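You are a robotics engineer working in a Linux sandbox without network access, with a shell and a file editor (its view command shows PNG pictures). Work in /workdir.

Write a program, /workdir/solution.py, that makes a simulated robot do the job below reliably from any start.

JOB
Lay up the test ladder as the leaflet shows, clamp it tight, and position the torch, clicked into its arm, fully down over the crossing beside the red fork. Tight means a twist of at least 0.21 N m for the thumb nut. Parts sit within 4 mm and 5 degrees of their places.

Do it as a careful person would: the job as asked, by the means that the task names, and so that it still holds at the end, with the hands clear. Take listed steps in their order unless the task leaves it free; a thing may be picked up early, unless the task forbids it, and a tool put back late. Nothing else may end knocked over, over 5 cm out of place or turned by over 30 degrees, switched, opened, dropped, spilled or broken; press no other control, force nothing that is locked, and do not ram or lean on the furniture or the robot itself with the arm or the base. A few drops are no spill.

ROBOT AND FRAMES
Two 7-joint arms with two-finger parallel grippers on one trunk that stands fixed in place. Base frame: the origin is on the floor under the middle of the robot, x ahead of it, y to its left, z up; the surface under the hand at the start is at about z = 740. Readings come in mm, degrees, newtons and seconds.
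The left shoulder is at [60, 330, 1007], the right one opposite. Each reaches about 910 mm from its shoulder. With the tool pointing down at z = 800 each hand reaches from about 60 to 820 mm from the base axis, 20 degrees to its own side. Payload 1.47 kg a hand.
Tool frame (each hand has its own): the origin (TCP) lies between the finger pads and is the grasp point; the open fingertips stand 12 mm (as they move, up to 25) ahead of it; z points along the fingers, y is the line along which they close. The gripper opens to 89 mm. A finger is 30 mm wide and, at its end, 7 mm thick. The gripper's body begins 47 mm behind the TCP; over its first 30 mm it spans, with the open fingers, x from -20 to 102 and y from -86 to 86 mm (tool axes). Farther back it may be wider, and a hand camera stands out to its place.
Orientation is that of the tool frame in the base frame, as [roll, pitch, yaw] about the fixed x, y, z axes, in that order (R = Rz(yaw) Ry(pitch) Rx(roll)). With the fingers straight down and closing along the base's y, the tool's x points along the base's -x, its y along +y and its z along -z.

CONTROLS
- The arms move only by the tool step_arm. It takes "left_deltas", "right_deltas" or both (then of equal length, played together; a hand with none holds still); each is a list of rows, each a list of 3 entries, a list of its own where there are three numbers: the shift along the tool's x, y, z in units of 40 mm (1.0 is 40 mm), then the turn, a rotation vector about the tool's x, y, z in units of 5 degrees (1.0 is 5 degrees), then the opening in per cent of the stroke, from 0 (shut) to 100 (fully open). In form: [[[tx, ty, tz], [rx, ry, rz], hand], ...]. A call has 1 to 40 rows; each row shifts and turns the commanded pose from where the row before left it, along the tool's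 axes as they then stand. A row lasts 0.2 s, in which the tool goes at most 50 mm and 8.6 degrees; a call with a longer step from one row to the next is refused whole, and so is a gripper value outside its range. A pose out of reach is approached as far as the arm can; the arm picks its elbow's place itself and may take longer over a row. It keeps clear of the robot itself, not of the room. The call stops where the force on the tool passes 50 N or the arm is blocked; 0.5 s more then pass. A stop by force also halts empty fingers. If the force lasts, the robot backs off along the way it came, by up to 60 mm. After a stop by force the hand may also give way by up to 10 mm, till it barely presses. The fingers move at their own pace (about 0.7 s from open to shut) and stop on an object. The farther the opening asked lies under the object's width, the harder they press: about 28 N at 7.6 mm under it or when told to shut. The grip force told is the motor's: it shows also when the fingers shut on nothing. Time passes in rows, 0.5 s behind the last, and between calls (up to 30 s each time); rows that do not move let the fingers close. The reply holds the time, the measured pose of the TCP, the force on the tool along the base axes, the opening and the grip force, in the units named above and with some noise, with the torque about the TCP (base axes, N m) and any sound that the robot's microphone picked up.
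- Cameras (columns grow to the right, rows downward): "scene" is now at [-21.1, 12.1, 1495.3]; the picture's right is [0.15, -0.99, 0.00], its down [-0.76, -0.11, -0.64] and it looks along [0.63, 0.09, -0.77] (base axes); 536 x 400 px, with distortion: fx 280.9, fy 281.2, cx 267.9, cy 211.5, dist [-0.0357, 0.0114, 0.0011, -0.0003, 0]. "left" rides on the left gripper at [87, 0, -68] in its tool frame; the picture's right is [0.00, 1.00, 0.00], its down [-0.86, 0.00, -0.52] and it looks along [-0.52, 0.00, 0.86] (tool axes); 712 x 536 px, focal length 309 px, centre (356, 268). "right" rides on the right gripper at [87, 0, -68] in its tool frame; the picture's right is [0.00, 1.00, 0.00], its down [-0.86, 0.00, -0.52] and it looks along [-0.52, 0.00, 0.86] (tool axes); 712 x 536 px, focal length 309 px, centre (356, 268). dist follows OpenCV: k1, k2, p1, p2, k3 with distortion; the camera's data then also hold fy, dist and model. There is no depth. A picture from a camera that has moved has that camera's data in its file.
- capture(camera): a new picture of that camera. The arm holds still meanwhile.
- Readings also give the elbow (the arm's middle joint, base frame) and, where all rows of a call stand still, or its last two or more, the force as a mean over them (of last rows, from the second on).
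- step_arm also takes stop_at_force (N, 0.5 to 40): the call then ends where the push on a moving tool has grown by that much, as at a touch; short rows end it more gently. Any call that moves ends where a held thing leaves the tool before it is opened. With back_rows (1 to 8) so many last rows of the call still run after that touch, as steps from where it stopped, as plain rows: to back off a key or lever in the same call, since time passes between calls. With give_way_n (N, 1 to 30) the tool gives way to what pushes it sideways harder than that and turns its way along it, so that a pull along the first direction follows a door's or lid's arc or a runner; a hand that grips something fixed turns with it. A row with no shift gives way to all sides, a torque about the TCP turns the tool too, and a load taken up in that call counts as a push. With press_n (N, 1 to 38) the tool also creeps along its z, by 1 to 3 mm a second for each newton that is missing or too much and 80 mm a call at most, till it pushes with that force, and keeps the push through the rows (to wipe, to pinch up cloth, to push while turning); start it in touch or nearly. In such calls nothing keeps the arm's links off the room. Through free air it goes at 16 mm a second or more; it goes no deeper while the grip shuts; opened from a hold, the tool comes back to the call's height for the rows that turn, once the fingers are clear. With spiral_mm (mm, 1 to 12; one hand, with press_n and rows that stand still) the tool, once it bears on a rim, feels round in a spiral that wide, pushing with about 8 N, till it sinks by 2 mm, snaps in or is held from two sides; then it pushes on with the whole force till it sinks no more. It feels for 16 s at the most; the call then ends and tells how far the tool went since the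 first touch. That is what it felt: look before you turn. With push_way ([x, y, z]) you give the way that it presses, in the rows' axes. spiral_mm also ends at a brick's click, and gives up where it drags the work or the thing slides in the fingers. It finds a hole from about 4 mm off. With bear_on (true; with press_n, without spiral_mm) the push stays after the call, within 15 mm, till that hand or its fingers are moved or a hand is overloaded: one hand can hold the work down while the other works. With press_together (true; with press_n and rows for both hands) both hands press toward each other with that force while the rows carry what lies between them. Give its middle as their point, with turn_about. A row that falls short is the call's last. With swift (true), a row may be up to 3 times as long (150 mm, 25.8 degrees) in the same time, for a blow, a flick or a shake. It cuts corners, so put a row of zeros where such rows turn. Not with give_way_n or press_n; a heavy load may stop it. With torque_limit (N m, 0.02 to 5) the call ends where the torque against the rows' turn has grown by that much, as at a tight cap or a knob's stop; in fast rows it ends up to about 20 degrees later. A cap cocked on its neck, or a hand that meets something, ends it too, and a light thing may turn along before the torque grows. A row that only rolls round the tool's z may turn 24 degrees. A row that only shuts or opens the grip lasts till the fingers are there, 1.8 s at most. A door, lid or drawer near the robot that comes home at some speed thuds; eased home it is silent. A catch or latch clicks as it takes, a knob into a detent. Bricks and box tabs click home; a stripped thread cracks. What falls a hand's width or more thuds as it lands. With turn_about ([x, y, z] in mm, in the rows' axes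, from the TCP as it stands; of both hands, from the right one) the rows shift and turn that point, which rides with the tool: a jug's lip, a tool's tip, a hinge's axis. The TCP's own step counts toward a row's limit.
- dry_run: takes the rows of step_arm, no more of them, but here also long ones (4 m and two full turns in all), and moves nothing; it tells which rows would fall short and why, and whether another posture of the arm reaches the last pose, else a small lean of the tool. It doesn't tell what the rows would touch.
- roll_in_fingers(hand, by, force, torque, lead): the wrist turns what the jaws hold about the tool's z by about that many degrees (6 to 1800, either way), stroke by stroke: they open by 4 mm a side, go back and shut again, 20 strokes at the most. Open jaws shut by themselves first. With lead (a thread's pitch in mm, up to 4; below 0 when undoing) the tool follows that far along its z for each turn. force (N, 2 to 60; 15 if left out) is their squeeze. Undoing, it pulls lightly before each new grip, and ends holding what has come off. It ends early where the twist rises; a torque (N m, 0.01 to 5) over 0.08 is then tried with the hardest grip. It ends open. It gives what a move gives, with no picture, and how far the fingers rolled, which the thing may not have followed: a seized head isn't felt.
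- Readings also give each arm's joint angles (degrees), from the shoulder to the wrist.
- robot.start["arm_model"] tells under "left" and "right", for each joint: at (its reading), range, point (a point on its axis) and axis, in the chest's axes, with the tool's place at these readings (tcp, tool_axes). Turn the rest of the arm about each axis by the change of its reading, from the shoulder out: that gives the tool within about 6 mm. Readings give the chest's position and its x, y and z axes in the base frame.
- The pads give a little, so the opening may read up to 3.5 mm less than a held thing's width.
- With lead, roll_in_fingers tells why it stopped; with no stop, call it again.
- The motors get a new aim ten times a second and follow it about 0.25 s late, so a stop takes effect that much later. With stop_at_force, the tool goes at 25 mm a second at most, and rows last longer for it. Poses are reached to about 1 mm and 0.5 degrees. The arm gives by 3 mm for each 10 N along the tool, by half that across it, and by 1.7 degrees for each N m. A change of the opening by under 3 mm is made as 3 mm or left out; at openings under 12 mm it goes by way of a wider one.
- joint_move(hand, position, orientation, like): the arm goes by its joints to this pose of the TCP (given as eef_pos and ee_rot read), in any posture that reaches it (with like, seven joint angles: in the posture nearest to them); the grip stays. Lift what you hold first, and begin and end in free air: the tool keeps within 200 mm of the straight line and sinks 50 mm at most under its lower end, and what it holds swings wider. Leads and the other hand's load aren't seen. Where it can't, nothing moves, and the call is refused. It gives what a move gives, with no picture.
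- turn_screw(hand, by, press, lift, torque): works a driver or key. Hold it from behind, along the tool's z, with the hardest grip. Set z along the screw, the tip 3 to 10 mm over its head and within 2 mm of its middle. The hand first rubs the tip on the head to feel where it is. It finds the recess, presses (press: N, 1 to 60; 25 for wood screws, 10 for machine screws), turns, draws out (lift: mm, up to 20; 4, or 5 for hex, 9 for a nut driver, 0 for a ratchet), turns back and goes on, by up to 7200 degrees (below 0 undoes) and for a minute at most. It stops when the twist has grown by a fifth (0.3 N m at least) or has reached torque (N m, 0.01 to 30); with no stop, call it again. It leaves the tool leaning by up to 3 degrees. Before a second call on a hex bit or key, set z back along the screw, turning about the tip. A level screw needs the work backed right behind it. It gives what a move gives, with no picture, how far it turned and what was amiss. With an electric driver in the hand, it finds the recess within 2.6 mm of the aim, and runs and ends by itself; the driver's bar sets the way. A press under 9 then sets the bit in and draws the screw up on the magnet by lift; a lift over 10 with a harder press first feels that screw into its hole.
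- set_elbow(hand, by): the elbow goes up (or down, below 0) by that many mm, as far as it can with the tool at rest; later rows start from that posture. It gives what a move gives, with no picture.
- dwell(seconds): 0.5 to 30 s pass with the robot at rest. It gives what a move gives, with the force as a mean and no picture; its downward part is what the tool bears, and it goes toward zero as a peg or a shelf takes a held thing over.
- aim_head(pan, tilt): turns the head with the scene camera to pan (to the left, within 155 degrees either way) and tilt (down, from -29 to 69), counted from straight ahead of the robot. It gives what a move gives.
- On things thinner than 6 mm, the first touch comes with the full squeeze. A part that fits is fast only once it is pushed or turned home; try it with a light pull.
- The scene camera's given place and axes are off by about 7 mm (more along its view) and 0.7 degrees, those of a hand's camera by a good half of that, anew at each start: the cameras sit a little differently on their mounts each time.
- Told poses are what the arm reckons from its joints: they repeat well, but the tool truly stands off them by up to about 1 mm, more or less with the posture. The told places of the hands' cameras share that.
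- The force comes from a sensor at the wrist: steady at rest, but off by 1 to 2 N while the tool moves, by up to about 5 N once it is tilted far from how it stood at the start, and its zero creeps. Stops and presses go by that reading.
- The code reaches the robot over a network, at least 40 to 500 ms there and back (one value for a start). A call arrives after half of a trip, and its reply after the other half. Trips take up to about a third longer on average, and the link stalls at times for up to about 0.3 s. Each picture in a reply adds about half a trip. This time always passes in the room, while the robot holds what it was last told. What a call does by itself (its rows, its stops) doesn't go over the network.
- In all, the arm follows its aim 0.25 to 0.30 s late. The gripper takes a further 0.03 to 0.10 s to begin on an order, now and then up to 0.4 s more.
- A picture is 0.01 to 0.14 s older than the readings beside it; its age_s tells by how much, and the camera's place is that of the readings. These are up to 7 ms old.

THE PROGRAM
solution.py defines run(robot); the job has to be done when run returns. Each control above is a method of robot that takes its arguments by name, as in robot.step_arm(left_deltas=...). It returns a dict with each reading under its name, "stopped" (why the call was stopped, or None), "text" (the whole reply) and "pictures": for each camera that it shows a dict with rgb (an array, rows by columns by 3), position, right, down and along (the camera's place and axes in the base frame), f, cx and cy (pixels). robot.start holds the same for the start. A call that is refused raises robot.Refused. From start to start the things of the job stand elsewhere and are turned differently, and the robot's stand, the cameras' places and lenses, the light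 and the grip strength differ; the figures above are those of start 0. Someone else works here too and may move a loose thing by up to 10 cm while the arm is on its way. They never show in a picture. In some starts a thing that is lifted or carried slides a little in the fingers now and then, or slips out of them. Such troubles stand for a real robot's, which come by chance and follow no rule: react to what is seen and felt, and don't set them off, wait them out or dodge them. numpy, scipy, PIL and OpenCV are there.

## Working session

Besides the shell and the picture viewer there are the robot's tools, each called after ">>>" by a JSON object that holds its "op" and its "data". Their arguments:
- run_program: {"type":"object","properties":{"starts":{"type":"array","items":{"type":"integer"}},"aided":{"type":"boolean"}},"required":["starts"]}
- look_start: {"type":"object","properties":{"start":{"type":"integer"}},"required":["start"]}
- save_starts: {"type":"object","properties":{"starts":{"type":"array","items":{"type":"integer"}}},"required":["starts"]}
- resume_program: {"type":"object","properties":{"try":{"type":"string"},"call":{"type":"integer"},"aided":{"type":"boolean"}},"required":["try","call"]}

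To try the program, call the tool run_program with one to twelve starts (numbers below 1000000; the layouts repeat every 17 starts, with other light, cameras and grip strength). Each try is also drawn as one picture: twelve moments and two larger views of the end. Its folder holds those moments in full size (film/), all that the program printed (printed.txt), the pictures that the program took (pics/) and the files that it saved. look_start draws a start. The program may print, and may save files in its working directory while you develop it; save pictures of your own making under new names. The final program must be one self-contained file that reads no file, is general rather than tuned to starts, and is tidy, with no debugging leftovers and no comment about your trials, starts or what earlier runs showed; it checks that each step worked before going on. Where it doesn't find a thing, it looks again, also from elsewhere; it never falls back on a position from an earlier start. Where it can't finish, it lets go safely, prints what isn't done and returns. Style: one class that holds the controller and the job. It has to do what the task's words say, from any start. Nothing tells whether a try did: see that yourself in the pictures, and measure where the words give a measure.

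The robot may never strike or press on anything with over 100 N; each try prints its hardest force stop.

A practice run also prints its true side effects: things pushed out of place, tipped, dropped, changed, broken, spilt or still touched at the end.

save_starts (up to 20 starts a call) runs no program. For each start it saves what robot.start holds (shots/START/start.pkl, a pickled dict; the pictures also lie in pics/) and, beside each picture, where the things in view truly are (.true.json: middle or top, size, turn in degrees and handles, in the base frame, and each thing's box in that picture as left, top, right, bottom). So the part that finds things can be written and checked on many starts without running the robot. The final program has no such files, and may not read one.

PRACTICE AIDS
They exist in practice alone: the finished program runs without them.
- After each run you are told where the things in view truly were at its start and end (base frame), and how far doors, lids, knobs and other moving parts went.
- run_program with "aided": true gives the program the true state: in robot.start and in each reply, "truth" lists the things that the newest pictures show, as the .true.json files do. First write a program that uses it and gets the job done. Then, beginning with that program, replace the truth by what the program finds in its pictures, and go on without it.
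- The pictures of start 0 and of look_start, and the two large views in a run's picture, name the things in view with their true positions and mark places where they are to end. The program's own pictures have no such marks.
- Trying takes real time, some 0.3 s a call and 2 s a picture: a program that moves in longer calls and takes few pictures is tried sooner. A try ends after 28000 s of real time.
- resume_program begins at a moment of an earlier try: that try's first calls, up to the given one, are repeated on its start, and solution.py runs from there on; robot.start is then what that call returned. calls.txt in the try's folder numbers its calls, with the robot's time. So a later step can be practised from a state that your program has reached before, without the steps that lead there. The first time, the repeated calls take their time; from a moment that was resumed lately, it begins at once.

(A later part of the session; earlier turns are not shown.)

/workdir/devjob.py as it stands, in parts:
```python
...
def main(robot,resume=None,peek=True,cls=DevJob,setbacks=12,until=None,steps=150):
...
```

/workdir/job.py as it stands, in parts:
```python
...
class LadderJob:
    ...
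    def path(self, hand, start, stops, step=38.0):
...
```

View /tmp/end_a.png

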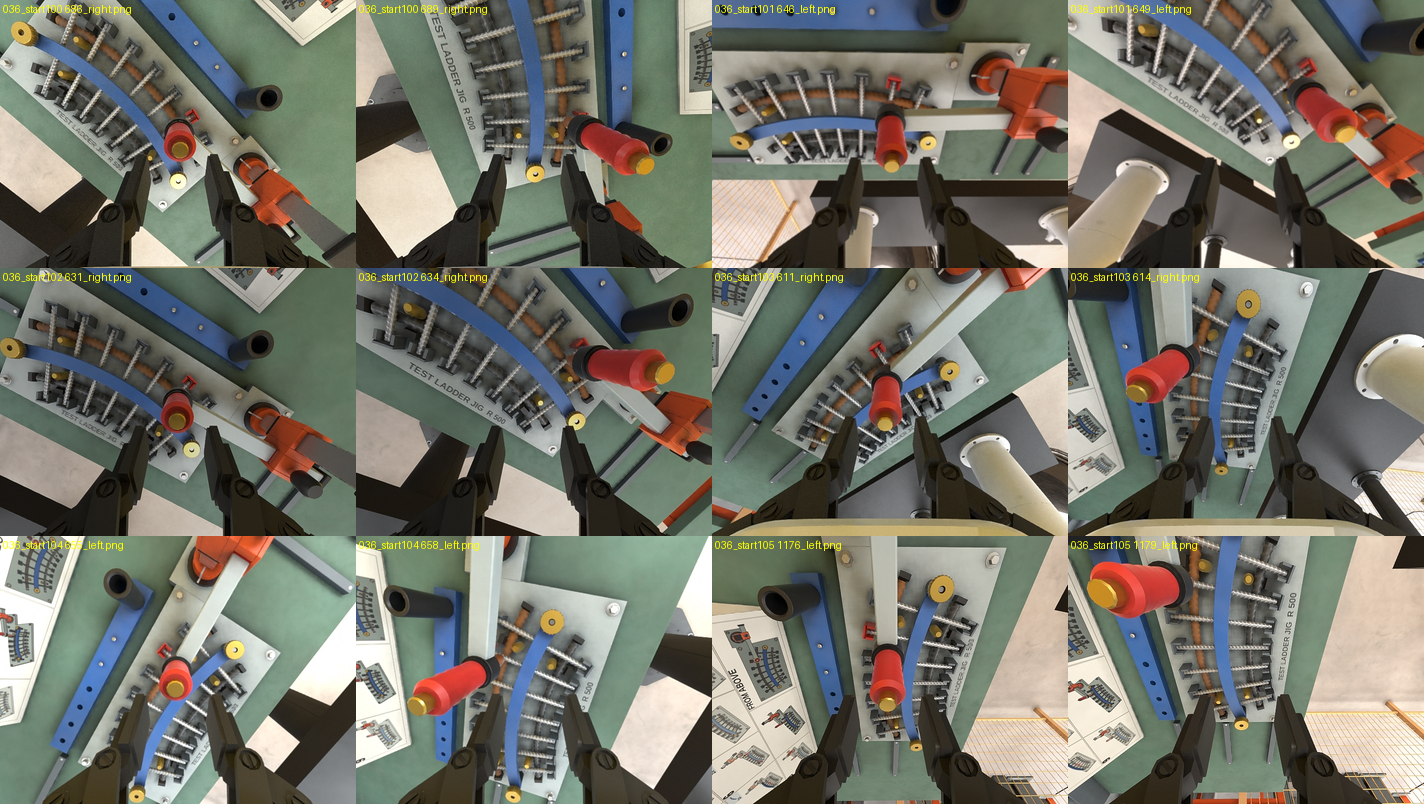

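View /tmp/end_b.png

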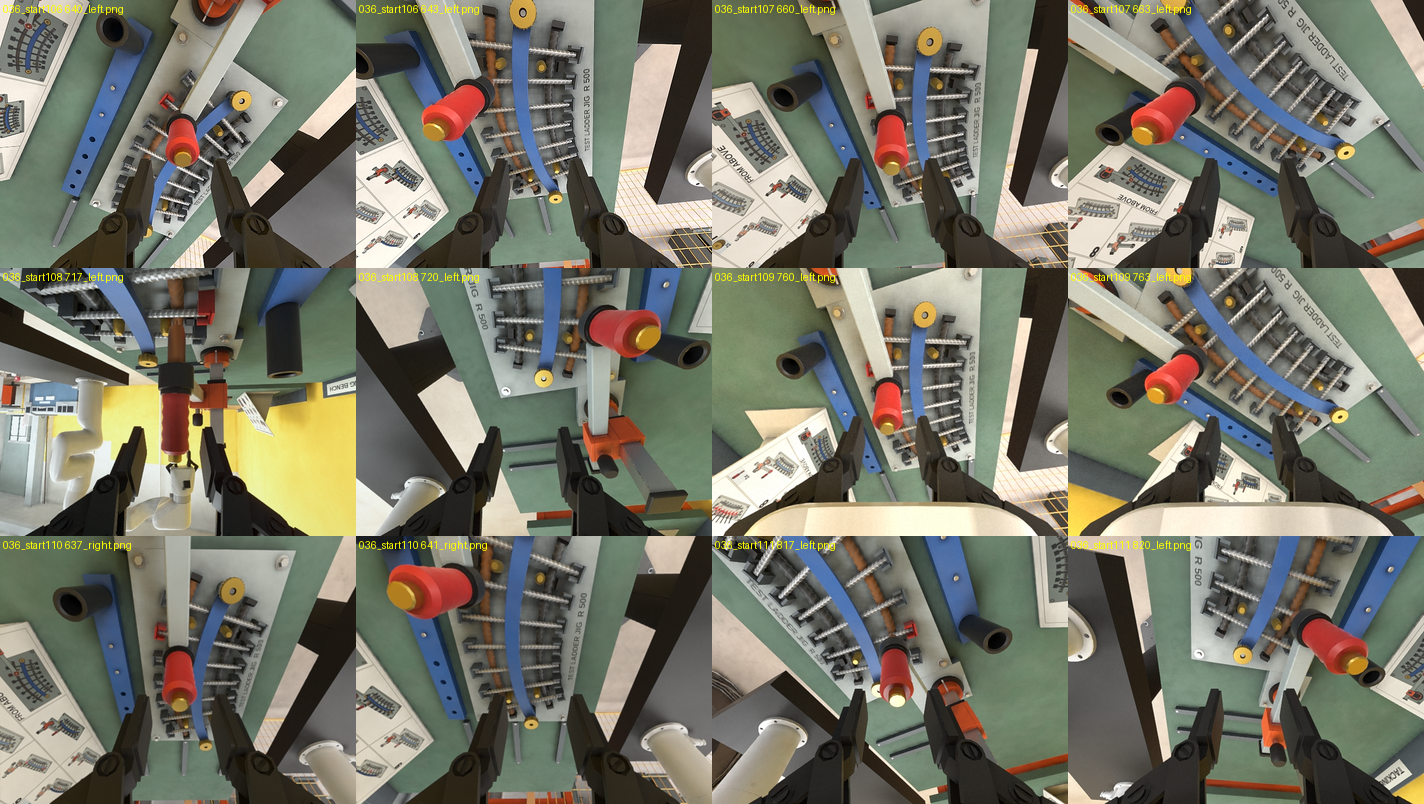

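```bash
cd /workdir && cat devjob.py | head -120 && cat > solution.py <<'EOF'
import sys; sys.path.insert(0,'/workdir')
import devjob
def run(robot): devjob.main(robot, peek=False)
EOF
```

```text
"""Development subclass: logs everything, keeps states for resuming."""
from dev import *
import os, gc
KN={k.name:k for k,_ in STOCK}
TN={'locating pin':PIN,'thumb nut':NUT,'ladder rung':RUNG,'long curved bar':LONG_BAR,'short curved bar':SHORT_BAR,'clamp strap':STRAP,'tacking torch':TORCH}
SEATS=[s for _,ss in LAYERS for s in ss]
def R(a,n=1): return np.round(np.asarray(a,float),n).tolist()
def mid(kind,pose):
    q=kind.points; return apply(pose,(q.min(0)+q.max(0))/2)
def P(part): return f"{part.kind.name}{R(part.pose[:3,3],0)}z{R(part.pose[:3,2],2)}{'S' if part.seat is not None else ''}"
def show(p):
    if not p: return 'None'
    f=lambda q:f"t{angle_between(q.tool[:3,2],-Z):.0f} g{q.gap:.0f} c{q.cost:.0f}"
    return f"{P(p.part)}{'' if p.final else ' ASIDE'}->{R(p.goal[:3,3],0)} {p.hand[0]} C{p.cost:.0f} [{f(p.pick)}] [{f(p.put)} d{(p.put.tool@p.held)[2,3]-p.goal[2,3]:.0f}]"
SKIP=('evidence','undone','patience','robot','fixtures','skins','parts','tight','inspected','load','spy','meta')
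def state(J):
    d={k:v for k,v in vars(J).items() if k not in SKIP}
    d['readings']={k:v for k,v in J.readings.items() if k not in('pictures','truth')}
    idx=lambda s:next((i for i,t in enumerate(SEATS) if t is s),None)
    d['_parts']=[({k:v for k,v in vars(p).items() if k not in('kind','seat')},p.kind.name,idx(p.seat)) for p in J.parts]
    d['_tight']=[idx(s) for s in J.tight]; d['_inspected']=getattr(J.inspected,'name',None)
    return d
def restore(J,d):
    vars(J).update({k:v for k,v in d.items() if k[0]!='_'})
    J.parts=[Record(**r,kind=KN[n],seat=None if i is None else SEATS[i]) for r,n,i in d['_parts']]
    J.tight=[SEATS[i] for i in d['_tight']]; J.inspected=KN.get(d['_inspected'])
def records(run):
    out=[]
    with open(f'/workdir/runs/{run}/meta.pkl','rb') as f:
        while True:
            try: out.append(pickle.load(f))
            except (EOFError,pickle.UnpicklingError): return out
class DevJob(LadderJob):
    resumed=False
    def __init__(self,spy):
        self.spy=spy; self.meta=open('meta.pkl','wb'); super().__init__(spy)
        self.keep('start',{k:v for k,v in spy.start.items() if k!='pictures'})
    def keep(self,what,d): pickle.dump((what,self.spy.n,d),self.meta); self.meta.flush()
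    def log(self,*a): self.spy.log(*a)
    def true(self,kind,pose,hand=None):
        T=self.spy.truth; L=T['things'] if isinstance(T,dict) else (T or [])
        inv=np.linalg.inv(self.jig[hand or self.spy.hand]); c=mid(kind,pose)
        C=[(apply(inv,np.array(t['centre'],float))-c,t) for t in L if TN.get(t['name']) is kind]
        if not C: return ''
        d,t=min(C,key=lambda x:np.linalg.norm(x[0])); return f"true-own {R(d)} tilt {t.get('tilt')} yaw {t.get('yaw')}"
    def look(self,hand):
        v=super().look(hand); self.spy.hand=hand; v.n=self.spy.n
        self.keep('view',dict(hand=hand,gap=v.gap,tool=v.tool,truth=self.spy.truth,load=self.load and (self.load.kind.name,self.load.held))); return v
    def calibrate(self,h,v,r):
        x=super().calibrate(h,v,r); self.log('cal',h,len(v),round(x,2),R(self.jig[h][:3,3]),R(turn_vector(self.jig[h]),2),R(self.mounts[h][:3,3]),R(turn_vector(self.mounts[h]),2)); return x
    def measure_ring(self,views):
        ok=super().measure_ring(views); self.log('ring',ok,R(self.setting),R(self.sunk),R(ring_pose(*self.setting)[:2,3])); return ok
    def route(self,*a,**k):
        t=time.process_time(); s=super().route(*a,**k); t=time.process_time()-t
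        if t>1.5 or not s: self.log('route',a[0],R(a[1][:3,3],0),R(a[2][:3,3],0),f'{t:.1f}s',s and len(s))
        return s
    def detect(self,views):
        old=list(self.parts); super().detect(views)
        self.log('detect',len(views),'views:',*[P(p)+f'{p.score:.2f}' for p in self.parts if not any(p is o for o in old)],'missing',{k.name:self.missing(k) for k,_ in STOCK if self.missing(k)})
    def measure(self,views,guesses,*l):
        self.spy.last=super().measure(views,guesses,*l); return self.spy.last
    def confirm(self,part,views,*a,**k):
        before=part.pose; self.spy.last=Record(score=9,pose=before); ok=super().confirm(part,views,*a,**k); f=self.spy.last
        self.log('confirm' if ok else 'NOT CONFIRMED',P(part),f'sc {f.score:.2f} moved {misplacement(part.kind,before,f.pose):.1f}',[v and v.n for v in views],self.true(part.kind,f.pose)); return ok
    def step(self):
        gc.collect(); self.keep('state',state(self)); self.log('STEP'); return super().step()
    def carry_out(self,plan):
        self.log('PLAN',show(plan)); return super().carry_out(plan)
    def take(self,plan):
        super().take(plan); self.log('took',show(plan),'gap',self.gap(plan.hand))
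    def travel(self,hand,*a):
        super().travel(hand,*a)
        if self.load and self.spy.peek:
            v=self.look(hand); L=self.load; self.log('in hand',self.true(L.kind,self.pose(hand)@L.held),'gap',self.gap(hand),'x',R(self.pose(hand)[:3,0],2))
    def feel(self,hand,goal,*a):
        h=super().feel(hand,goal,*a)
        if h>2.5: self.log('felt short',round(h,1),'at',R(self.pose(hand)[:3,3],0),'F',self.readings[hand+'_ft_force'])
        return h
    def ease_in(self,*a):
        h=self.pose(a[0])[2,3]-a[2][2,3]; super().ease_in(*a); self.log('EASED',round(h,1),'->',round(self.pose(a[0])[2,3]-a[2][2,3],1))
    def steer(self,hand,goal):
        a=self.pose(hand); super().steer(hand,goal); self.log('steered',R(a[:3,3]),'->',R(self.pose(hand)[:3,3]),'goal',R(goal[:2,3]),'aim',R(self.aim(hand)[:3,3]),self.readings[hand+'_ft_force'])
    def drag(self,*a):
        self.log('DRAG from',R(self.setting),R(a[0]),len(a)); super().drag(*a); self.log('dragged',R(self.setting))
    def improvise(self,*a):
        r=super().improvise(*a); self.log('IMPROVISE',P(a[0]),bool(r)); return r
    def lose(self,part):
        self.log('lose',P(part)); super().lose(part)
    def nudge(self,p):
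        self.log('NUDGE',P(p.part),'gap',p.gap,'way',R(p.way,0),p.hand,R(p.tool[:3,3],0),R(p.tool[:3,2],2)); super().nudge(p)
    def tighten(self,nut):
        self.log('TIGHTEN',P(nut)); super().tighten(nut)
    def attempt(self,action,*a):
        def logged(*a):
            try: action(*a)
            except (RuntimeError,self.robot.Refused) as e:
                self.log('SETBACK',e,'<',*[f.name for f in traceback.extract_tb(e.__traceback__)[::-1][:5]]); raise
        return super().attempt(logged,*a)
def main(robot,resume=None,peek=True,cls=DevJob,setbacks=12,until=None,steps=150):
    job.MOST_STEPS=steps
    job.MOST_SETBACKS=setbacks
    spy=Spy(robot); spy.peek=peek; spy.hand='left'
    if resume:
        rec=records(resume[0]); spy.start=next(d for w,n,d in rec if w=='start'); spy.n=resume[1]
    J=cls(spy)
    if until: J.undone=lambda:["x"]*bool(J.free_seats(KN[until]))
    if resume:
        restore(J,next(d for w,n,d in rec if w=='state' and n==resume[1])); J.begun=True
    try: J.run()
    except Exception:
        spy.log(traceback.format_exc()); print('CRASH',traceback.format_exc()[-300:])
    J.keep('state',state(J)); spy.log('END',[P(p) for p in J.parts if p.seat is None])
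```

>>> {"op": "run_program", "data": {"starts": [105,111,112,113,114,115,116,122,139,128,125,135], "aided": true}}

```text
start 105: the program ran to its end; ended at 2916 s after 2025 calls; force stops 0; side effects: none; picture: runs/037_start105/film.png
truly, at the start (base frame, mm): locating pin middle [605.0, 459.0, 758.0], turned -123.0 degrees; locating pin middle [669.0, 675.0, 763.0], turned -57.0 degrees; locating pin middle [650.0, 356.0, 763.0], turned -100.0 degrees; locating pin middle [597.0, 598.0, 763.0], turned -54.0 degrees; long curved bar middle [490.0, 965.0, 759.0], turned 0.0 degrees; short curved bar middle [429.0, 1047.0, 747.0], turned -170.0 degrees; ladder rung middle [322.0, 265.0, 752.0], turned -6.0 degrees; ladder rung middle [379.0, 146.0, 756.0], turned 3.0 degrees; ladder rung middle [412.0, 147.0, 756.0], turned -4.0 degrees; ladder rung middle [447.0, 158.0, 756.0], turned 3.0 degrees; ladder rung middle [491.0, 155.0, 756.0], turned -3.0 degrees; ladder rung middle [527.0, 155.0, 756.0], turned -4.0 degrees; ladder rung middle [685.0, 242.0, 744.0], turned -32.0 degrees; clamp strap middle [490.0, 846.0, 757.0], turned 0.0 degrees; thumb nut middle [472.0, 544.0, 768.0], turned 123.0 degrees; thumb nut middle [522.0, 640.0, 768.0], turned 53.0 degrees
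truly, at the end (base frame, mm): locating pin middle [494.0, 465.0, 767.0], turned 149.0 degrees; locating pin middle [436.0, 681.0, 767.0], turned -47.0 degrees; locating pin middle [436.0, 478.0, 767.0], turned -56.0 degrees; long curved bar middle [509.0, 581.0, 767.0], turned -90.0 degrees; short curved bar middle [420.0, 573.0, 775.0], turned -90.0 degrees; ladder rung middle [463.0, 703.0, 784.0], turned -68.0 degrees; ladder rung middle [450.0, 454.0, 785.0], turned 73.0 degrees; ladder rung middle [471.0, 494.0, 780.0], turned 76.0 degrees; ladder rung middle [477.0, 623.0, 779.0], turned 95.0 degrees; ladder rung middle [479.0, 579.0, 778.0], turned 90.0 degrees; ladder rung middle [477.0, 537.0, 779.0], turned 84.0 degrees; ladder rung middle [471.0, 665.0, 781.0], turned 102.0 degrees; clamp strap middle [490.0, 846.0, 757.0], turned 0.0 degrees; thumb nut middle [610.0, 140.0, 748.0], turned 65.0 degrees; thumb nut middle [404.0, 900.0, 748.0], turned 162.0 degrees; tacking torch middle [635.0, 430.0, 837.0], turned -90.0 degrees
truly, parts that move: jig mast turns from 0 (shut) to 110 (open) degrees: 0 at the start, 0 to 0 on the way, 0 at the end; jig carriage slides from 0 (shut) to 40 (open) mm: -0 at the start, -0 to 1.4 on the way, 1.4 at the end; jig arm slides from 0 (shut) to 100 (open) mm: 0 at the start, 0 to 0 on the way, 0 at the end
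Setback: a grip missed
Setback: a pin would not go into its seat
Setback: the left hand was stopped: stopped in row 20 (left hand): the held thing left the tool; the commanded pose is now the measured one
Setback: a grip missed
Setback: a grip missed
Setback: a grip missed
Setback: the left hand was stopped: stopped in row 1 (left hand): the held thing left the tool; the commanded pose is now the measured one
Not done: 1 x rung not in place; 1 x strap not in place; 2 x nut not in place; nuts not tight; torch not set

start 111: the program ran to its end; ended at 1463 s after 656 calls; force stops 0; side effects: none; picture: runs/037_start111/film.png
truly, at the start (base frame, mm): locating pin middle [652.0, 584.0, 763.0], turned -77.0 degrees; locating pin middle [555.0, 687.0, 763.0], turned -101.0 degrees; locating pin middle [547.0, 529.0, 763.0], turned 4.0 degrees; locating pin middle [591.0, 283.0, 763.0], turned -126.0 degrees; long curved bar middle [447.0, 1023.0, 747.0], turned 155.0 degrees; short curved bar middle [408.0, 874.0, 757.0], turned -2.0 degrees; ladder rung middle [262.0, 130.0, 753.0], turned -9.0 degrees; ladder rung middle [320.0, 215.0, 752.0], turned -8.0 degrees; ladder rung middle [363.0, 138.0, 756.0], turned 2.0 degrees; ladder rung middle [406.0, 115.0, 756.0], turned 0.0 degrees; ladder rung middle [434.0, 110.0, 756.0], turned -1.0 degrees; ladder rung middle [477.0, 109.0, 756.0], turned 2.0 degrees; ladder rung middle [632.0, 176.0, 744.0], turned 30.0 degrees; clamp strap middle [440.0, 796.0, 757.0], turned 0.0 degrees; thumb nut middle [452.0, 377.0, 768.0], turned 45.0 degrees; thumb nut middle [470.0, 586.0, 768.0], turned 98.0 degrees
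truly, at the end (base frame, mm): locating pin middle [386.0, 429.0, 767.0], turned -11.0 degrees; locating pin middle [386.0, 631.0, 767.0], turned 81.0 degrees; locating pin middle [445.0, 415.0, 767.0], turned -11.0 degrees; long curved bar middle [459.0, 531.0, 767.0], turned -90.0 degrees; short curved bar middle [372.0, 531.0, 767.0], turned -90.0 degrees; ladder rung middle [410.0, 401.0, 778.0], turned 73.0 degrees; ladder rung middle [408.0, 659.0, 778.0], turned 107.0 degrees; ladder rung middle [421.0, 618.0, 778.0], turned 101.0 degrees; ladder rung middle [429.0, 531.0, 778.0], turned 90.0 degrees; ladder rung middle [427.0, 487.0, 778.0], turned 85.0 degrees; ladder rung middle [421.0, 443.0, 778.0], turned 79.0 degrees; ladder rung middle [427.0, 574.0, 778.0], turned 96.0 degrees; clamp strap middle [413.0, 529.0, 787.0], turned -90.0 degrees; thumb nut middle [398.0, 693.0, 800.0], turned 33.0 degrees; thumb nut middle [398.0, 367.0, 800.0], turned -30.0 degrees; tacking torch middle [464.0, 435.0, 862.0], turned -74.0 degrees
Setback: a grip missed
The job is done.

start 112: the program ran to its end; ended at 1413 s after 580 calls; force stops 0; side effects: none; picture: runs/037_start112/film.png
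truly, at the start (base frame, mm): locating pin middle [599.0, 156.0, 763.0], turned 153.0 degrees; locating pin middle [343.0, 105.0, 763.0], turned -24.0 degrees; locating pin middle [698.0, 284.0, 763.0], turned -173.0 degrees; locating pin middle [746.0, -76.0, 763.0], turned 25.0 degrees; long curved bar middle [490.0, 515.0, 759.0], turned 0.0 degrees; short curved bar middle [490.0, 458.0, 759.0], turned 0.0 degrees; ladder rung middle [326.0, -256.0, 756.0], turned -2.0 degrees; ladder rung middle [372.0, -258.0, 756.0], turned -7.0 degrees; ladder rung middle [408.0, -284.0, 756.0], turned 0.0 degrees; ladder rung middle [444.0, -292.0, 756.0], turned -5.0 degrees; ladder rung middle [489.0, -282.0, 756.0], turned 6.0 degrees; ladder rung middle [619.0, -257.0, 744.0], turned -2.0 degrees; ladder rung middle [538.0, -287.0, 756.0], turned -11.0 degrees; clamp strap middle [490.0, 396.0, 757.0], turned 0.0 degrees; thumb nut middle [474.0, 50.0, 768.0], turned -155.0 degrees; thumb nut middle [464.0, 216.0, 768.0], turned 151.0 degrees
truly, at the end (base frame, mm): locating pin middle [494.0, 246.0, 767.0], turned -130.0 degrees; locating pin middle [436.0, 231.0, 767.0], turned -20.0 degrees; locating pin middle [494.0, 15.0, 767.0], turned -130.0 degrees; locating pin middle [436.0, 28.0, 767.0], turned -8.0 degrees; long curved bar middle [509.0, 129.0, 767.0], turned -90.0 degrees; short curved bar middle [422.0, 130.0, 767.0], turned -90.0 degrees; ladder rung middle [470.0, 217.0, 778.0], turned 101.0 degrees; ladder rung middle [461.0, 259.0, 778.0], turned 106.0 degrees; ladder rung middle [477.0, 87.0, 778.0], turned 84.0 degrees; ladder rung middle [471.0, 43.0, 778.0], turned 79.0 degrees; ladder rung middle [479.0, 130.0, 778.0], turned 90.0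 degrees; ladder rung middle [477.0, 174.0, 778.0], turned 95.0 degrees; ladder rung middle [460.0, 0.0, 778.0], turned 73.0 degrees; clamp strap middle [462.0, 130.0, 787.0], turned -90.0 degrees; thumb nut middle [448.0, -33.0, 800.0], turned -114.0 degrees; thumb nut middle [448.0, 293.0, 800.0], turned 159.0 degrees
The job is done.

start 113: the program ran to its end; ended at 1544 s after 676 calls; force stops 0; side effects: none; picture: runs/037_start113/film.png
truly, at the start (base frame, mm): locating pin middle [524.0, 373.0, 747.0], turned -5.0 degrees; locating pin middle [695.0, 140.0, 763.0], turned -23.0 degrees; locating pin middle [777.0, 202.0, 763.0], turned 107.0 degrees; locating pin middle [702.0, 324.0, 763.0], turned -121.0 degrees; long curved bar middle [651.0, 596.0, 747.0], turned -174.0 degrees; short curved bar middle [590.0, 458.0, 759.0], turned 0.0 degrees; ladder rung middle [420.0, -281.0, 756.0], turned 2.0 degrees; ladder rung middle [459.0, -286.0, 756.0], turned -2.0 degrees; ladder rung middle [497.0, -259.0, 756.0], turned 6.0 degrees; ladder rung middle [549.0, -258.0, 756.0], turned -6.0 degrees; ladder rung middle [593.0, -282.0, 756.0], turned 1.0 degrees; ladder rung middle [702.0, -291.0, 744.0], turned -10.0 degrees; ladder rung middle [656.0, -298.0, 756.0], turned 0.0 degrees; clamp strap middle [590.0, 398.0, 757.0], turned -1.0 degrees; thumb nut middle [567.0, 61.0, 768.0], turned 166.0 degrees; thumb nut middle [712.0, -86.0, 753.0], turned 74.0 degrees
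truly, at the end (base frame, mm): locating pin middle [594.0, 15.0, 767.0], turned -68.0 degrees; locating pin middle [536.0, 231.0, 767.0], turned -13.0 degrees; locating pin middle [536.0, 29.0, 767.0], turned 121.0 degrees; locating pin middle [595.0, 245.0, 767.0], turned -102.0 degrees; long curved bar middle [609.0, 131.0, 767.0], turned -90.0 degrees; short curved bar middle [522.0, 130.0, 767.0], turned -90.0 degrees; ladder rung middle [571.0, 43.0, 778.0], turned 79.0 degrees; ladder rung middle [579.0, 130.0, 778.0], turned 90.0 degrees; ladder rung middle [570.0, 217.0, 778.0], turned -79.0 degrees; ladder rung middle [559.0, 259.0, 778.0], turned -74.0 degrees; ladder rung middle [577.0, 173.0, 778.0], turned 95.0 degrees; ladder rung middle [559.0, 1.0, 778.0], turned 73.0 degrees; ladder rung middle [577.0, 86.0, 778.0], turned 84.0 degrees; clamp strap middle [564.0, 130.0, 787.0], turned -90.0 degrees; thumb nut middle [548.0, 293.0, 800.0], turned -174.0 degrees; thumb nut middle [548.0, -33.0, 800.0], turned -48.0 degrees
truly, parts that move: jig mast turns from 0 (shut) to 110 (open) degrees: 0 at the start, 0 to 0 on the way, 0 at the end; jig arm slides from 0 (shut) to 100 (open) mm: 0 at the start, 0 to 0 on the way, 0 at the end
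The job is done.

start 114: the program ran to its end; ended at 1341 s after 568 calls; force stops 0; side effects: none; picture: runs/037_start114/film.png
truly, at the start (base frame, mm): locating pin middle [654.0, 48.0, 763.0], turned 145.0 degrees; locating pin middle [715.0, 193.0, 763.0], turned -136.0 degrees; locating pin middle [714.0, 38.0, 763.0], turned 81.0 degrees; locating pin middle [653.0, 181.0, 763.0], turned 94.0 degrees; long curved bar middle [623.0, 473.0, 754.0], turned 175.0 degrees; short curved bar middle [540.0, 358.0, 759.0], turned 0.0 degrees; ladder rung middle [381.0, -369.0, 756.0], turned 5.0 degrees; ladder rung middle [425.0, -378.0, 756.0], turned -4.0 degrees; ladder rung middle [458.0, -378.0, 756.0], turned 0.0 degrees; ladder rung middle [497.0, -379.0, 756.0], turned -1.0 degrees; ladder rung middle [537.0, -394.0, 756.0], turned -4.0 degrees; ladder rung middle [567.0, -394.0, 756.0], turned 1.0 degrees; ladder rung middle [657.0, -387.0, 744.0], turned 161.0 degrees; clamp strap middle [540.0, 296.0, 757.0], turned 0.0 degrees; thumb nut middle [559.0, 44.0, 768.0], turned 94.0 degrees; thumb nut middle [378.0, -7.0, 748.0], turned -33.0 degrees
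truly, at the end (base frame, mm): locating pin middle [485.0, 131.0, 767.0], turned 132.0 degrees; locating pin middle [486.0, -72.0, 767.0], turned 168.0 degrees; locating pin middle [544.0, 145.0, 767.0], turned -174.0 degrees; long curved bar middle [559.0, 31.0, 767.0], turned -90.0 degrees; short curved bar middle [471.0, 29.0, 767.0], turned -90.0 degrees; ladder rung middle [525.0, 74.0, 778.0], turned 96.0 degrees; ladder rung middle [510.0, -100.0, 778.0], turned 74.0 degrees; ladder rung middle [520.0, 117.0, 778.0], turned 101.0 degrees; ladder rung middle [510.0, 160.0, 778.0], turned 106.0 degrees; ladder rung middle [521.0, -57.0, 778.0], turned 79.0 degrees; ladder rung middle [528.0, 30.0, 778.0], turned 90.0 degrees; ladder rung middle [526.0, -14.0, 778.0], turned -95.0 degrees; clamp strap middle [513.0, 29.0, 787.0], turned -90.0 degrees; thumb nut middle [498.0, 193.0, 800.0], turned 108.0 degrees; thumb nut middle [498.0, -133.0, 800.0], turned -72.0 degrees; tacking torch middle [564.0, -65.0, 862.0], turned -77.0 degrees
truly, parts that move: jig arm slides from 0 (shut) to 100 (open) mm: 0 at the start, 0 to 0 on the way, 0 at the end; jig mast turns from 0 (shut) to 110 (open) degrees: 0 at the start, 0 to 0 on the way, 0 at the end
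The job is done.

start 115: the program ran to its end; ended at 1553 s after 694 calls; force stops 0; side effects: none; picture: runs/037_start115/film.png
truly, at the start (base frame, mm): locating pin middle [632.0, 346.0, 763.0], turned 85.0 degrees; locating pin middle [640.0, -27.0, 763.0], turned 133.0 degrees; locating pin middle [656.0, -115.0, 763.0], turned 113.0 degrees; locating pin middle [285.0, 180.0, 763.0], turned -80.0 degrees; long curved bar middle [440.0, 515.0, 759.0], turned 0.0 degrees; short curved bar middle [441.0, 616.0, 747.0], turned 165.0 degrees; ladder rung middle [269.0, -209.0, 753.0], turned -8.0 degrees; ladder rung middle [325.0, -301.0, 756.0], turned -3.0 degrees; ladder rung middle [369.0, -287.0, 756.0], turned 2.0 degrees; ladder rung middle [396.0, -278.0, 756.0], turned 0.0 degrees; ladder rung middle [420.0, -252.0, 756.0], turned 1.0 degrees; ladder rung middle [556.0, -302.0, 744.0], turned 3.0 degrees; ladder rung middle [599.0, -235.0, 744.0], turned -4.0 degrees; clamp strap middle [440.0, 396.0, 757.0], turned 0.0 degrees; thumb nut middle [572.0, -95.0, 748.0], turned -106.0 degrees; thumb nut middle [673.0, -70.0, 748.0], turned 15.0 degrees
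truly, at the end (base frame, mm): locating pin middle [386.0, 231.0, 767.0], turned 180.0 degrees; locating pin middle [385.0, 28.0, 767.0], turned 138.0 degrees; locating pin middle [444.0, 14.0, 767.0], turned 175.0 degrees; locating pin middle [445.0, 245.0, 767.0], turned 166.0 degrees; long curved bar middle [459.0, 129.0, 767.0], turned -90.0 degrees; short curved bar middle [371.0, 129.0, 767.0], turned -90.0 degrees; ladder rung middle [409.0, 259.0, 778.0], turned 106.0 degrees; ladder rung middle [425.0, 86.0, 778.0], turned 84.0 degrees; ladder rung middle [427.0, 130.0, 778.0], turned 90.0 degrees; ladder rung middle [425.0, 173.0, 778.0], turned 95.0 degrees; ladder rung middle [420.0, 216.0, 778.0], turned 101.0 degrees; ladder rung middle [418.0, 43.0, 778.0], turned 79.0 degrees; ladder rung middle [408.0, 0.0, 778.0], turned 73.0 degrees; clamp strap middle [413.0, 129.0, 787.0], turned -90.0 degrees; thumb nut middle [398.0, -33.0, 800.0], turned -28.0 degrees; thumb nut middle [398.0, 293.0, 800.0], turned -55.0 degrees
Setback: the left hand was stopped: stopped in row 11 (left hand): the held thing left the tool; the commanded pose is now the measured one
The job is done.

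start 116: the program ran to its end; ended at 1585 s after 649 calls; force stops 0; side effects: none; picture: runs/037_start116/film.png
truly, at the start (base frame, mm): locating pin middle [655.0, 246.0, 758.0], turned 22.0 degrees; locating pin middle [381.0, 321.0, 763.0], turned 70.0 degrees; locating pin middle [739.0, 274.0, 763.0], turned -167.0 degrees; locating pin middle [750.0, 53.0, 763.0], turned 138.0 degrees; long curved bar middle [617.0, 618.0, 756.0], turned 178.0 degrees; short curved bar middle [490.0, 555.0, 759.0], turned -180.0 degrees; ladder rung middle [372.0, -183.0, 756.0], turned -13.0 degrees; ladder rung middle [428.0, -108.0, 753.0], turned 0.0 degrees; ladder rung middle [459.0, -93.0, 752.0], turned -1.0 degrees; ladder rung middle [499.0, -177.0, 756.0], turned -5.0 degrees; ladder rung middle [535.0, -173.0, 756.0], turned 0.0 degrees; ladder rung middle [572.0, -178.0, 756.0], turned 0.0 degrees; ladder rung middle [741.0, -89.0, 744.0], turned -3.0 degrees; clamp strap middle [540.0, 497.0, 757.0], turned 0.0 degrees; thumb nut middle [577.0, 190.0, 768.0], turned -157.0 degrees; thumb nut middle [619.0, 478.0, 748.0], turned -76.0 degrees
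truly, at the end (base frame, mm): locating pin middle [486.0, 330.0, 767.0], turned 61.0 degrees; locating pin middle [486.0, 128.0, 767.0], turned 108.0 degrees; locating pin middle [544.0, 115.0, 767.0], turned 151.0 degrees; long curved bar middle [559.0, 229.0, 767.0], turned -90.0 degrees; short curved bar middle [472.0, 230.0, 767.0], turned -90.0 degrees; ladder rung middle [508.0, 100.0, 778.0], turned 73.0 degrees; ladder rung middle [520.0, 316.0, 778.0], turned 101.0 degrees; ladder rung middle [508.0, 359.0, 778.0], turned 106.0 degrees; ladder rung middle [526.0, 187.0, 778.0], turned 84.0 degrees; ladder rung middle [529.0, 230.0, 778.0], turned 90.0 degrees; ladder rung middle [519.0, 142.0, 778.0], turned 79.0 degrees; ladder rung middle [526.0, 274.0, 778.0], turned -85.0 degrees; clamp strap middle [513.0, 229.0, 787.0], turned -90.0 degrees; thumb nut middle [498.0, 393.0, 800.0], turned -121.0 degrees; thumb nut middle [498.0, 67.0, 800.0], turned 111.0 degrees; tacking torch middle [564.0, 134.0, 862.0], turned -81.0 degrees
truly, parts that move: jig mast turns from 0 (shut) to 110 (open) degrees: 0 at the start, 0 to 0 on the way, 0 at the end; jig arm slides from 0 (shut) to 100 (open) mm: 0 at the start, 0 to 0 on the way, 0 at the end; jig carriage slides from 0 (shut) to 40 (open) mm: -0 at the start, -0 to -0 on the way, -0 at the end
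Setback: the right hand was stopped: stopped in row 11 (right hand): the held thing left the tool; the commanded pose is now the measured one
The job is done.

start 122: the program ran to its end; ended at 1950 s after 1035 calls; force stops 0; side effects: none; picture: runs/037_start122/film.png
truly, at the start (base frame, mm): locating pin middle [605.0, 460.0, 758.0], turned -123.0 degrees; locating pin middle [669.0, 675.0, 763.0], turned -57.0 degrees; locating pin middle [650.0, 356.0, 763.0], turned -100.0 degrees; locating pin middle [597.0, 598.0, 763.0], turned -54.0 degrees; long curved bar middle [490.0, 965.0, 759.0], turned 0.0 degrees; short curved bar middle [429.0, 1047.0, 747.0], turned -170.0 degrees; ladder rung middle [322.0, 265.0, 752.0], turned -6.0 degrees; ladder rung middle [379.0, 147.0, 756.0], turned 3.0 degrees; ladder rung middle [411.0, 147.0, 756.0], turned -4.0 degrees; ladder rung middle [447.0, 158.0, 756.0], turned 3.0 degrees; ladder rung middle [491.0, 155.0, 756.0], turned -3.0 degrees; ladder rung middle [527.0, 156.0, 756.0], turned -4.0 degrees; ladder rung middle [685.0, 243.0, 744.0], turned -32.0 degrees; clamp strap middle [490.0, 847.0, 757.0], turned 0.0 degrees; thumb nut middle [472.0, 545.0, 768.0], turned 123.0 degrees; thumb nut middle [522.0, 641.0, 768.0], turned 53.0 degrees
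truly, at the end (base frame, mm): locating pin middle [494.0, 465.0, 767.0], turned -165.0 degrees; locating pin middle [436.0, 681.0, 767.0], turned -46.0 degrees; locating pin middle [436.0, 479.0, 767.0], turned -155.0 degrees; long curved bar middle [508.0, 581.0, 767.0], turned -90.0 degrees; short curved bar middle [422.0, 579.0, 767.0], turned -90.0 degrees; ladder rung middle [460.0, 709.0, 778.0], turned -74.0 degrees; ladder rung middle [460.0, 451.0, 778.0], turned 73.0 degrees; ladder rung middle [470.0, 493.0, 778.0], turned 79.0 degrees; ladder rung middle [477.0, 624.0, 778.0], turned 96.0 degrees; ladder rung middle [478.0, 581.0, 778.0], turned 90.0 degrees; ladder rung middle [476.0, 536.0, 778.0], turned 85.0 degrees; ladder rung middle [471.0, 668.0, 778.0], turned 101.0 degrees; clamp strap middle [463.0, 580.0, 787.0], turned -90.0 degrees; thumb nut middle [448.0, 417.0, 800.0], turned 101.0 degrees; thumb nut middle [448.0, 743.0, 800.0], turned 95.0 degrees; tacking torch middle [514.0, 484.0, 862.0], turned -86.0 degrees
Setback: a grip missed
Setback: a grip missed
Setback: a long bar would not go into its seat
Setback: a long bar would not go into its seat
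Setback: a grip missed
Setback: a long bar would not go into its seat
Setback: the left hand was stopped: stopped in row 12 (left hand): the held thing left the tool; the commanded pose is now the measured one
The job is done.

start 139: the program ran to its end; ended at 1490 s after 593 calls; force stops 0; side effects: none; picture: runs/037_start139/film.png
truly, at the start (base frame, mm): locating pin middle [605.0, 459.0, 758.0], turned -123.0 degrees; locating pin middle [669.0, 675.0, 763.0], turned -57.0 degrees; locating pin middle [650.0, 356.0, 763.0], turned -100.0 degrees; locating pin middle [597.0, 598.0, 763.0], turned -54.0 degrees; long curved bar middle [490.0, 965.0, 759.0], turned 0.0 degrees; short curved bar middle [429.0, 1047.0, 747.0], turned -170.0 degrees; ladder rung middle [322.0, 265.0, 752.0], turned -6.0 degrees; ladder rung middle [379.0, 146.0, 756.0], turned 3.0 degrees; ladder rung middle [412.0, 147.0, 756.0], turned -4.0 degrees; ladder rung middle [447.0, 158.0, 756.0], turned 3.0 degrees; ladder rung middle [491.0, 155.0, 756.0], turned -3.0 degrees; ladder rung middle [527.0, 155.0, 756.0], turned -4.0 degrees; ladder rung middle [685.0, 242.0, 744.0], turned -32.0 degrees; clamp strap middle [490.0, 846.0, 757.0], turned 0.0 degrees; thumb nut middle [472.0, 544.0, 768.0], turned 123.0 degrees; thumb nut middle [522.0, 640.0, 768.0], turned 53.0 degrees
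truly, at the end (base frame, mm): locating pin middle [494.0, 465.0, 767.0], turned 148.0 degrees; locating pin middle [436.0, 681.0, 767.0], turned -44.0 degrees; locating pin middle [436.0, 479.0, 767.0], turned -156.0 degrees; long curved bar middle [507.0, 579.0, 767.0], turned -90.0 degrees; short curved bar middle [421.0, 581.0, 767.0], turned -90.0 degrees; ladder rung middle [460.0, 709.0, 778.0], turned -74.0 degrees; ladder rung middle [459.0, 451.0, 778.0], turned 73.0 degrees; ladder rung middle [470.0, 493.0, 778.0], turned 79.0 degrees; ladder rung middle [476.0, 624.0, 778.0], turned 95.0 degrees; ladder rung middle [478.0, 580.0, 778.0], turned 90.0 degrees; ladder rung middle [475.0, 537.0, 778.0], turned 84.0 degrees; ladder rung middle [471.0, 667.0, 778.0], turned 101.0 degrees; clamp strap middle [463.0, 579.0, 787.0], turned -90.0 degrees; thumb nut middle [448.0, 417.0, 800.0], turned 98.0 degrees; thumb nut middle [448.0, 743.0, 800.0], turned 104.0 degrees; tacking torch middle [514.0, 484.0, 862.0], turned -89.0 degrees
truly, parts that move: jig mast turns from 0 (shut) to 110 (open) degrees: 0 at the start, 0 to 0 on the way, 0 at the end; jig carriage slides from 0 (shut) to 40 (open) mm: -0 at the start, -0 to -0 on the way, -0 at the end; jig arm slides from 0 (shut) to 100 (open) mm: 0 at the start, 0 to 61.5 on the way, 61.5 at the end
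The job is done.

start 128: the program ran to its end; ended at 1338 s after 589 calls; force stops 0; side effects: none; picture: runs/037_start128/film.png
truly, at the start (base frame, mm): locating pin middle [652.0, 584.0, 763.0], turned -77.0 degrees; locating pin middle [555.0, 687.0, 763.0], turned -101.0 degrees; locating pin middle [547.0, 529.0, 763.0], turned 4.0 degrees; locating pin middle [591.0, 283.0, 763.0], turned -126.0 degrees; long curved bar middle [447.0, 1023.0, 747.0], turned 155.0 degrees; short curved bar middle [408.0, 874.0, 757.0], turned -2.0 degrees; ladder rung middle [262.0, 130.0, 753.0], turned -9.0 degrees; ladder rung middle [320.0, 215.0, 752.0], turned -8.0 degrees; ladder rung middle [363.0, 138.0, 756.0], turned 2.0 degrees; ladder rung middle [406.0, 115.0, 756.0], turned 0.0 degrees; ladder rung middle [434.0, 110.0, 756.0], turned -1.0 degrees; ladder rung middle [477.0, 109.0, 756.0], turned 2.0 degrees; ladder rung middle [632.0, 176.0, 744.0], turned 30.0 degrees; clamp strap middle [440.0, 796.0, 757.0], turned 0.0 degrees; thumb nut middle [452.0, 377.0, 768.0], turned 45.0 degrees; thumb nut middle [470.0, 586.0, 768.0], turned 98.0 degrees
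truly, at the end (base frame, mm): locating pin middle [444.0, 415.0, 767.0], turned 164.0 degrees; locating pin middle [386.0, 631.0, 767.0], turned 38.0 degrees; locating pin middle [386.0, 429.0, 767.0], turned 119.0 degrees; long curved bar middle [458.0, 531.0, 767.0], turned -90.0 degrees; short curved bar middle [371.0, 530.0, 767.0], turned -90.0 degrees; ladder rung middle [409.0, 401.0, 778.0], turned 73.0 degrees; ladder rung middle [409.0, 658.0, 778.0], turned 106.0 degrees; ladder rung middle [419.0, 617.0, 778.0], turned 101.0 degrees; ladder rung middle [428.0, 530.0, 778.0], turned 90.0 degrees; ladder rung middle [427.0, 487.0, 778.0], turned 84.0 degrees; ladder rung middle [420.0, 444.0, 778.0], turned 79.0 degrees; ladder rung middle [427.0, 574.0, 778.0], turned 95.0 degrees; clamp strap middle [413.0, 529.0, 787.0], turned -90.0 degrees; thumb nut middle [398.0, 693.0, 800.0], turned 40.0 degrees; thumb nut middle [398.0, 367.0, 800.0], turned 60.0 degrees; tacking torch middle [463.0, 435.0, 862.0], turned -79.0 degrees
The job is done.

start 125: the program ran to its end; ended at 1819 s after 732 calls; force stops 2, the hardest at 81 N; side effects: none; picture: runs/037_start125/film.png
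truly, at the start (base frame, mm): locating pin middle [719.0, 369.0, 763.0], turned -41.0 degrees; locating pin middle [655.0, 10.0, 758.0], turned -22.0 degrees; locating pin middle [648.0, 335.0, 763.0], turned 81.0 degrees; locating pin middle [500.0, 426.0, 747.0], turned 2.0 degrees; long curved bar middle [540.0, 565.0, 759.0], turned 0.0 degrees; short curved bar middle [540.0, 508.0, 759.0], turned 0.0 degrees; ladder rung middle [373.0, -135.0, 752.0], turned 4.0 degrees; ladder rung middle [406.0, -216.0, 756.0], turned -1.0 degrees; ladder rung middle [460.0, -219.0, 756.0], turned 4.0 degrees; ladder rung middle [498.0, -129.0, 751.0], turned 1.0 degrees; ladder rung middle [531.0, -243.0, 756.0], turned -3.0 degrees; ladder rung middle [580.0, -247.0, 756.0], turned -1.0 degrees; ladder rung middle [723.0, -210.0, 744.0], turned -5.0 degrees; clamp strap middle [540.0, 446.0, 757.0], turned 0.0 degrees; thumb nut middle [542.0, 45.0, 768.0], turned 73.0 degrees; thumb nut middle [426.0, 191.0, 768.0], turned 166.0 degrees
truly, at the end (base frame, mm): locating pin middle [486.0, 280.0, 767.0], turned -75.0 degrees; locating pin middle [544.0, 64.0, 767.0], turned -15.0 degrees; locating pin middle [545.0, 295.0, 767.0], turned 152.0 degrees; locating pin middle [486.0, 79.0, 767.0], turned -127.0 degrees; long curved bar middle [558.0, 179.0, 767.0], turned -90.0 degrees; short curved bar middle [471.0, 179.0, 767.0], turned -90.0 degrees; ladder rung middle [521.0, 267.0, 778.0], turned 101.0 degrees; ladder rung middle [528.0, 180.0, 778.0], turned 90.0 degrees; ladder rung middle [525.0, 223.0, 778.0], turned 96.0 degrees; ladder rung middle [509.0, 309.0, 778.0], turned -51.0 degrees; ladder rung middle [526.0, 137.0, 778.0], turned 84.0 degrees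; ladder rung middle [520.0, 93.0, 778.0], turned 79.0 degrees; ladder rung middle [508.0, 51.0, 778.0], turned 74.0 degrees; clamp strap middle [513.0, 180.0, 787.0], turned -90.0 degrees; thumb nut middle [498.0, 17.0, 800.0], turned 70.0 degrees; thumb nut middle [498.0, 343.0, 800.0], turned 166.0 degrees
Setback: the right hand was stopped: stopped in row 3 (right hand): the held thing left the tool; the commanded pose is now the measured one
Setback: the left hand was stopped: stopped in row 1 (left hand): the held thing left the tool; the commanded pose is now the measured one
Setback: the right hand was stopped: stopped in row 8 (right hand): the force on the tool passed its limit at 50 N (the readings are from after the stop); the commanded pose is now the measured one
Setback: the right hand was stopped: stopped in row 5 (right hand): the force on the tool passed its limit at 81 N (the readings are from after the stop); the commanded pose is now the measured one
The job is done.

start 135: the program ran to its end; ended at 1094 s after 689 calls; force stops 0; side effects: none; picture: runs/037_start135/film.png
truly, at the start (base frame, mm): locating pin middle [648.0, 215.0, 763.0], turned -42.0 degrees; locating pin middle [668.0, 438.0, 763.0], turned 1.0 degrees; locating pin middle [655.0, 318.0, 763.0], turned 60.0 degrees; locating pin middle [298.0, 322.0, 763.0], turned 136.0 degrees; long curved bar middle [451.0, 788.0, 753.0], turned -160.0 degrees; short curved bar middle [440.0, 658.0, 759.0], turned 0.0 degrees; ladder rung middle [245.0, -105.0, 744.0], turned -180.0 degrees; ladder rung middle [322.0, -73.0, 756.0], turned -4.0 degrees; ladder rung middle [359.0, -4.0, 753.0], turned -1.0 degrees; ladder rung middle [408.0, -100.0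, 756.0], turned -1.0 degrees; ladder rung middle [439.0, -12.0, 754.0], turned 3.0 degrees; ladder rung middle [472.0, -85.0, 756.0], turned -7.0 degrees; ladder rung middle [582.0, -7.0, 744.0], turned 2.0 degrees; clamp strap middle [440.0, 596.0, 757.0], turned 0.0 degrees; thumb nut middle [465.0, 317.0, 768.0], turned -114.0 degrees; thumb nut middle [458.0, -18.0, 754.0], turned 132.0 degrees
truly, at the end (base frame, mm): locating pin middle [386.0, 229.0, 767.0], turned -134.0 degrees; locating pin middle [444.0, 214.0, 767.0], turned 137.0 degrees; long curved bar middle [459.0, 331.0, 767.0], turned -90.0 degrees; short curved bar middle [371.0, 330.0, 767.0], turned -90.0 degrees; ladder rung middle [410.0, 201.0, 778.0], turned -107.0 degrees; ladder rung middle [428.0, 330.0, 778.0], turned 90.0 degrees; ladder rung middle [409.0, 460.0, 778.0], turned 107.0 degrees; ladder rung middle [421.0, 243.0, 778.0], turned 79.0 degrees; ladder rung middle [420.0, 417.0, 778.0], turned 101.0 degrees; ladder rung middle [426.0, 286.0, 778.0], turned 85.0 degrees; ladder rung middle [427.0, 374.0, 778.0], turned 95.0 degrees; clamp strap middle [413.0, 330.0, 787.0], turned -90.0 degrees; thumb nut middle [398.0, 493.0, 808.0], turned -50.0 degrees; thumb nut middle [398.0, 167.0, 808.0], turned 85.0 degrees; tacking torch middle [585.0, 180.0, 837.0], turned -90.0 degrees; jig mast middle [505.0, 68.0, 848.0], turned to 0.9 degrees (shut 0.0, open 110.0)
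truly, parts that move: jig mast turns from 0 (shut) to 110 (open) degrees: 0 at the start, 0 to 0.9 on the way, 0.9 at the end; jig arm slides from 0 (shut) to 100 (open) mm: 0 at the start, 0 to 0 on the way, 0 at the end; jig carriage slides from 0 (shut) to 40 (open) mm: -0 at the start, -0 to -0 on the way, -0 at the end
Setback: the left hand was stopped: stopped in row 4 (left hand): the held thing left the tool; the commanded pose is now the measured one
Setback: the left hand was stopped: stopped in row 4 (left hand): the held thing left the tool; the commanded pose is now the measured one
Setback: the left hand was stopped: stopped in row 6 (left hand): the held thing left the tool; the commanded pose is now the measured one
Setback: the left hand was stopped: stopped in row 17 (left hand): the held thing left the tool; the commanded pose is now the measured one
Setback: the right hand has no clear way
Setback: the right hand fell short of its goal
Setback: the right hand fell short of its goal
Setback: the right hand fell short of its goal
Setback: the right hand fell short of its goal
Setback: the right hand fell short of its goal
Setback: the right hand fell short of its goal
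Setback: the right hand fell short of its goal
Setback: the right hand fell short of its goal
Not done: nuts not tight; torch not set
```

```bash
cd /workdir && cat pl.py && grep -n "SETBACK" runs/037_start135/*.txt | cut -c1-220 | head -20; ls runs/037_start135; grep -n "SETBACK" runs/037_start125/log*.txt | cut -c1-260
```

```text
import sys,re
for l in open(f'runs/{sys.argv[1]}/log.txt'):
    m=re.match(r'\[(\d+)',l)
    if m and int(sys.argv[2])<=int(m.group(1))<=int(sys.argv[3]) and 'STEP' not in l and not('as much as' in l and 'heard: None' in l):
        print(re.sub(r' t=\d+ cpu=\d+','',re.sub(r'\.0\b','',l.rstrip())).replace(', ',',').replace('true-own','T')[:int(sys.argv[4]) if len(sys.argv)>4 else 150])
runs/037_start135/log.txt:12:[101 t=156 cpu=45] SETBACK the left hand was stopped: stopped in row 4 (left hand): the held thing left the tool; the commanded pose is now the measured one < move travel travel deliver carry
runs/037_start135/log.txt:31:[165 t=246 cpu=50] SETBACK the left hand was stopped: stopped in row 4 (left hand): the held thing left the tool; the commanded pose is now the measured one < move travel travel deliver carry
runs/037_start135/log.txt:60:[235 t=371 cpu=59] SETBACK the left hand was stopped: stopped in row 6 (left hand): the held thing left the tool; the commanded pose is now the measured one < move travel travel deliver carry
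runs/037_start135/log.txt:69:[256 t=401 cpu=63] SETBACK the left hand was stopped: stopped in row 17 (left hand): the held thing left the tool; the commanded pose is now the measured one < move travel travel deliver carr
runs/037_start135/log.txt:197:[649 t=1048 cpu=121] SETBACK the right hand has no clear way < travel travel deliver carry_out carry_out
runs/037_start135/log.txt:210:[682 t=1085 cpu=123] SETBACK the right hand fell short of its goal < move park travel travel hover
runs/037_start135/log.txt:213:[683 t=1086 cpu=123] SETBACK the right hand fell short of its goal < move park travel travel hover
runs/037_start135/log.txt:216:[684 t=1088 cpu=124] SETBACK the right hand fell short of its goal < move park travel travel hover
runs/037_start135/log.txt:219:[685 t=1089 cpu=124] SETBACK the right hand fell short of its goal < move park travel travel hover
runs/037_start135/log.txt:222:[686 t=1090 cpu=125] SETBACK the right hand fell short of its goal < move park travel travel hover
runs/037_start135/log.txt:225:[687 t=1091 cpu=125] SETBACK the right hand fell short of its goal < move park travel travel hover
runs/037_start135/log.txt:228:[688 t=1093 cpu=126] SETBACK the right hand fell short of its goal < move park travel travel hover
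runs/037_start135/log.txt:229:[689 t=1094 cpu=126] SETBACK the right hand fell short of its goal < move park logged
calls.txt
film
film.png
log.txt
meta.pkl
pics
printed.txt
solution.py
trace.txt
50:[230 t=450 cpu=65] SETBACK the right hand was stopped: stopped in row 3 (right hand): the held thing left the tool; the commanded pose is now the measured one < feel feel take take carry_out
79:[295 t=592 cpu=86] SETBACK the left hand was stopped: stopped in row 1 (left hand): the held thing left the tool; the commanded pose is now the measured one < feel feel deliver carry_out carry_out
235:[705 t=1758 cpu=121] SETBACK the right hand was stopped: stopped in row 8 (right hand): the force on the tool passed its limit at 50 N (the readings are from after the stop); the commanded pose is now the measured one < feel feel press_home click_in delive
239:[707 t=1766 cpu=126] SETBACK the right hand was stopped: stopped in row 5 (right hand): the force on the tool passed its limit at 81 N (the readings are from after the stop); the commanded pose is now the measured one < move travel travel put_back step
```

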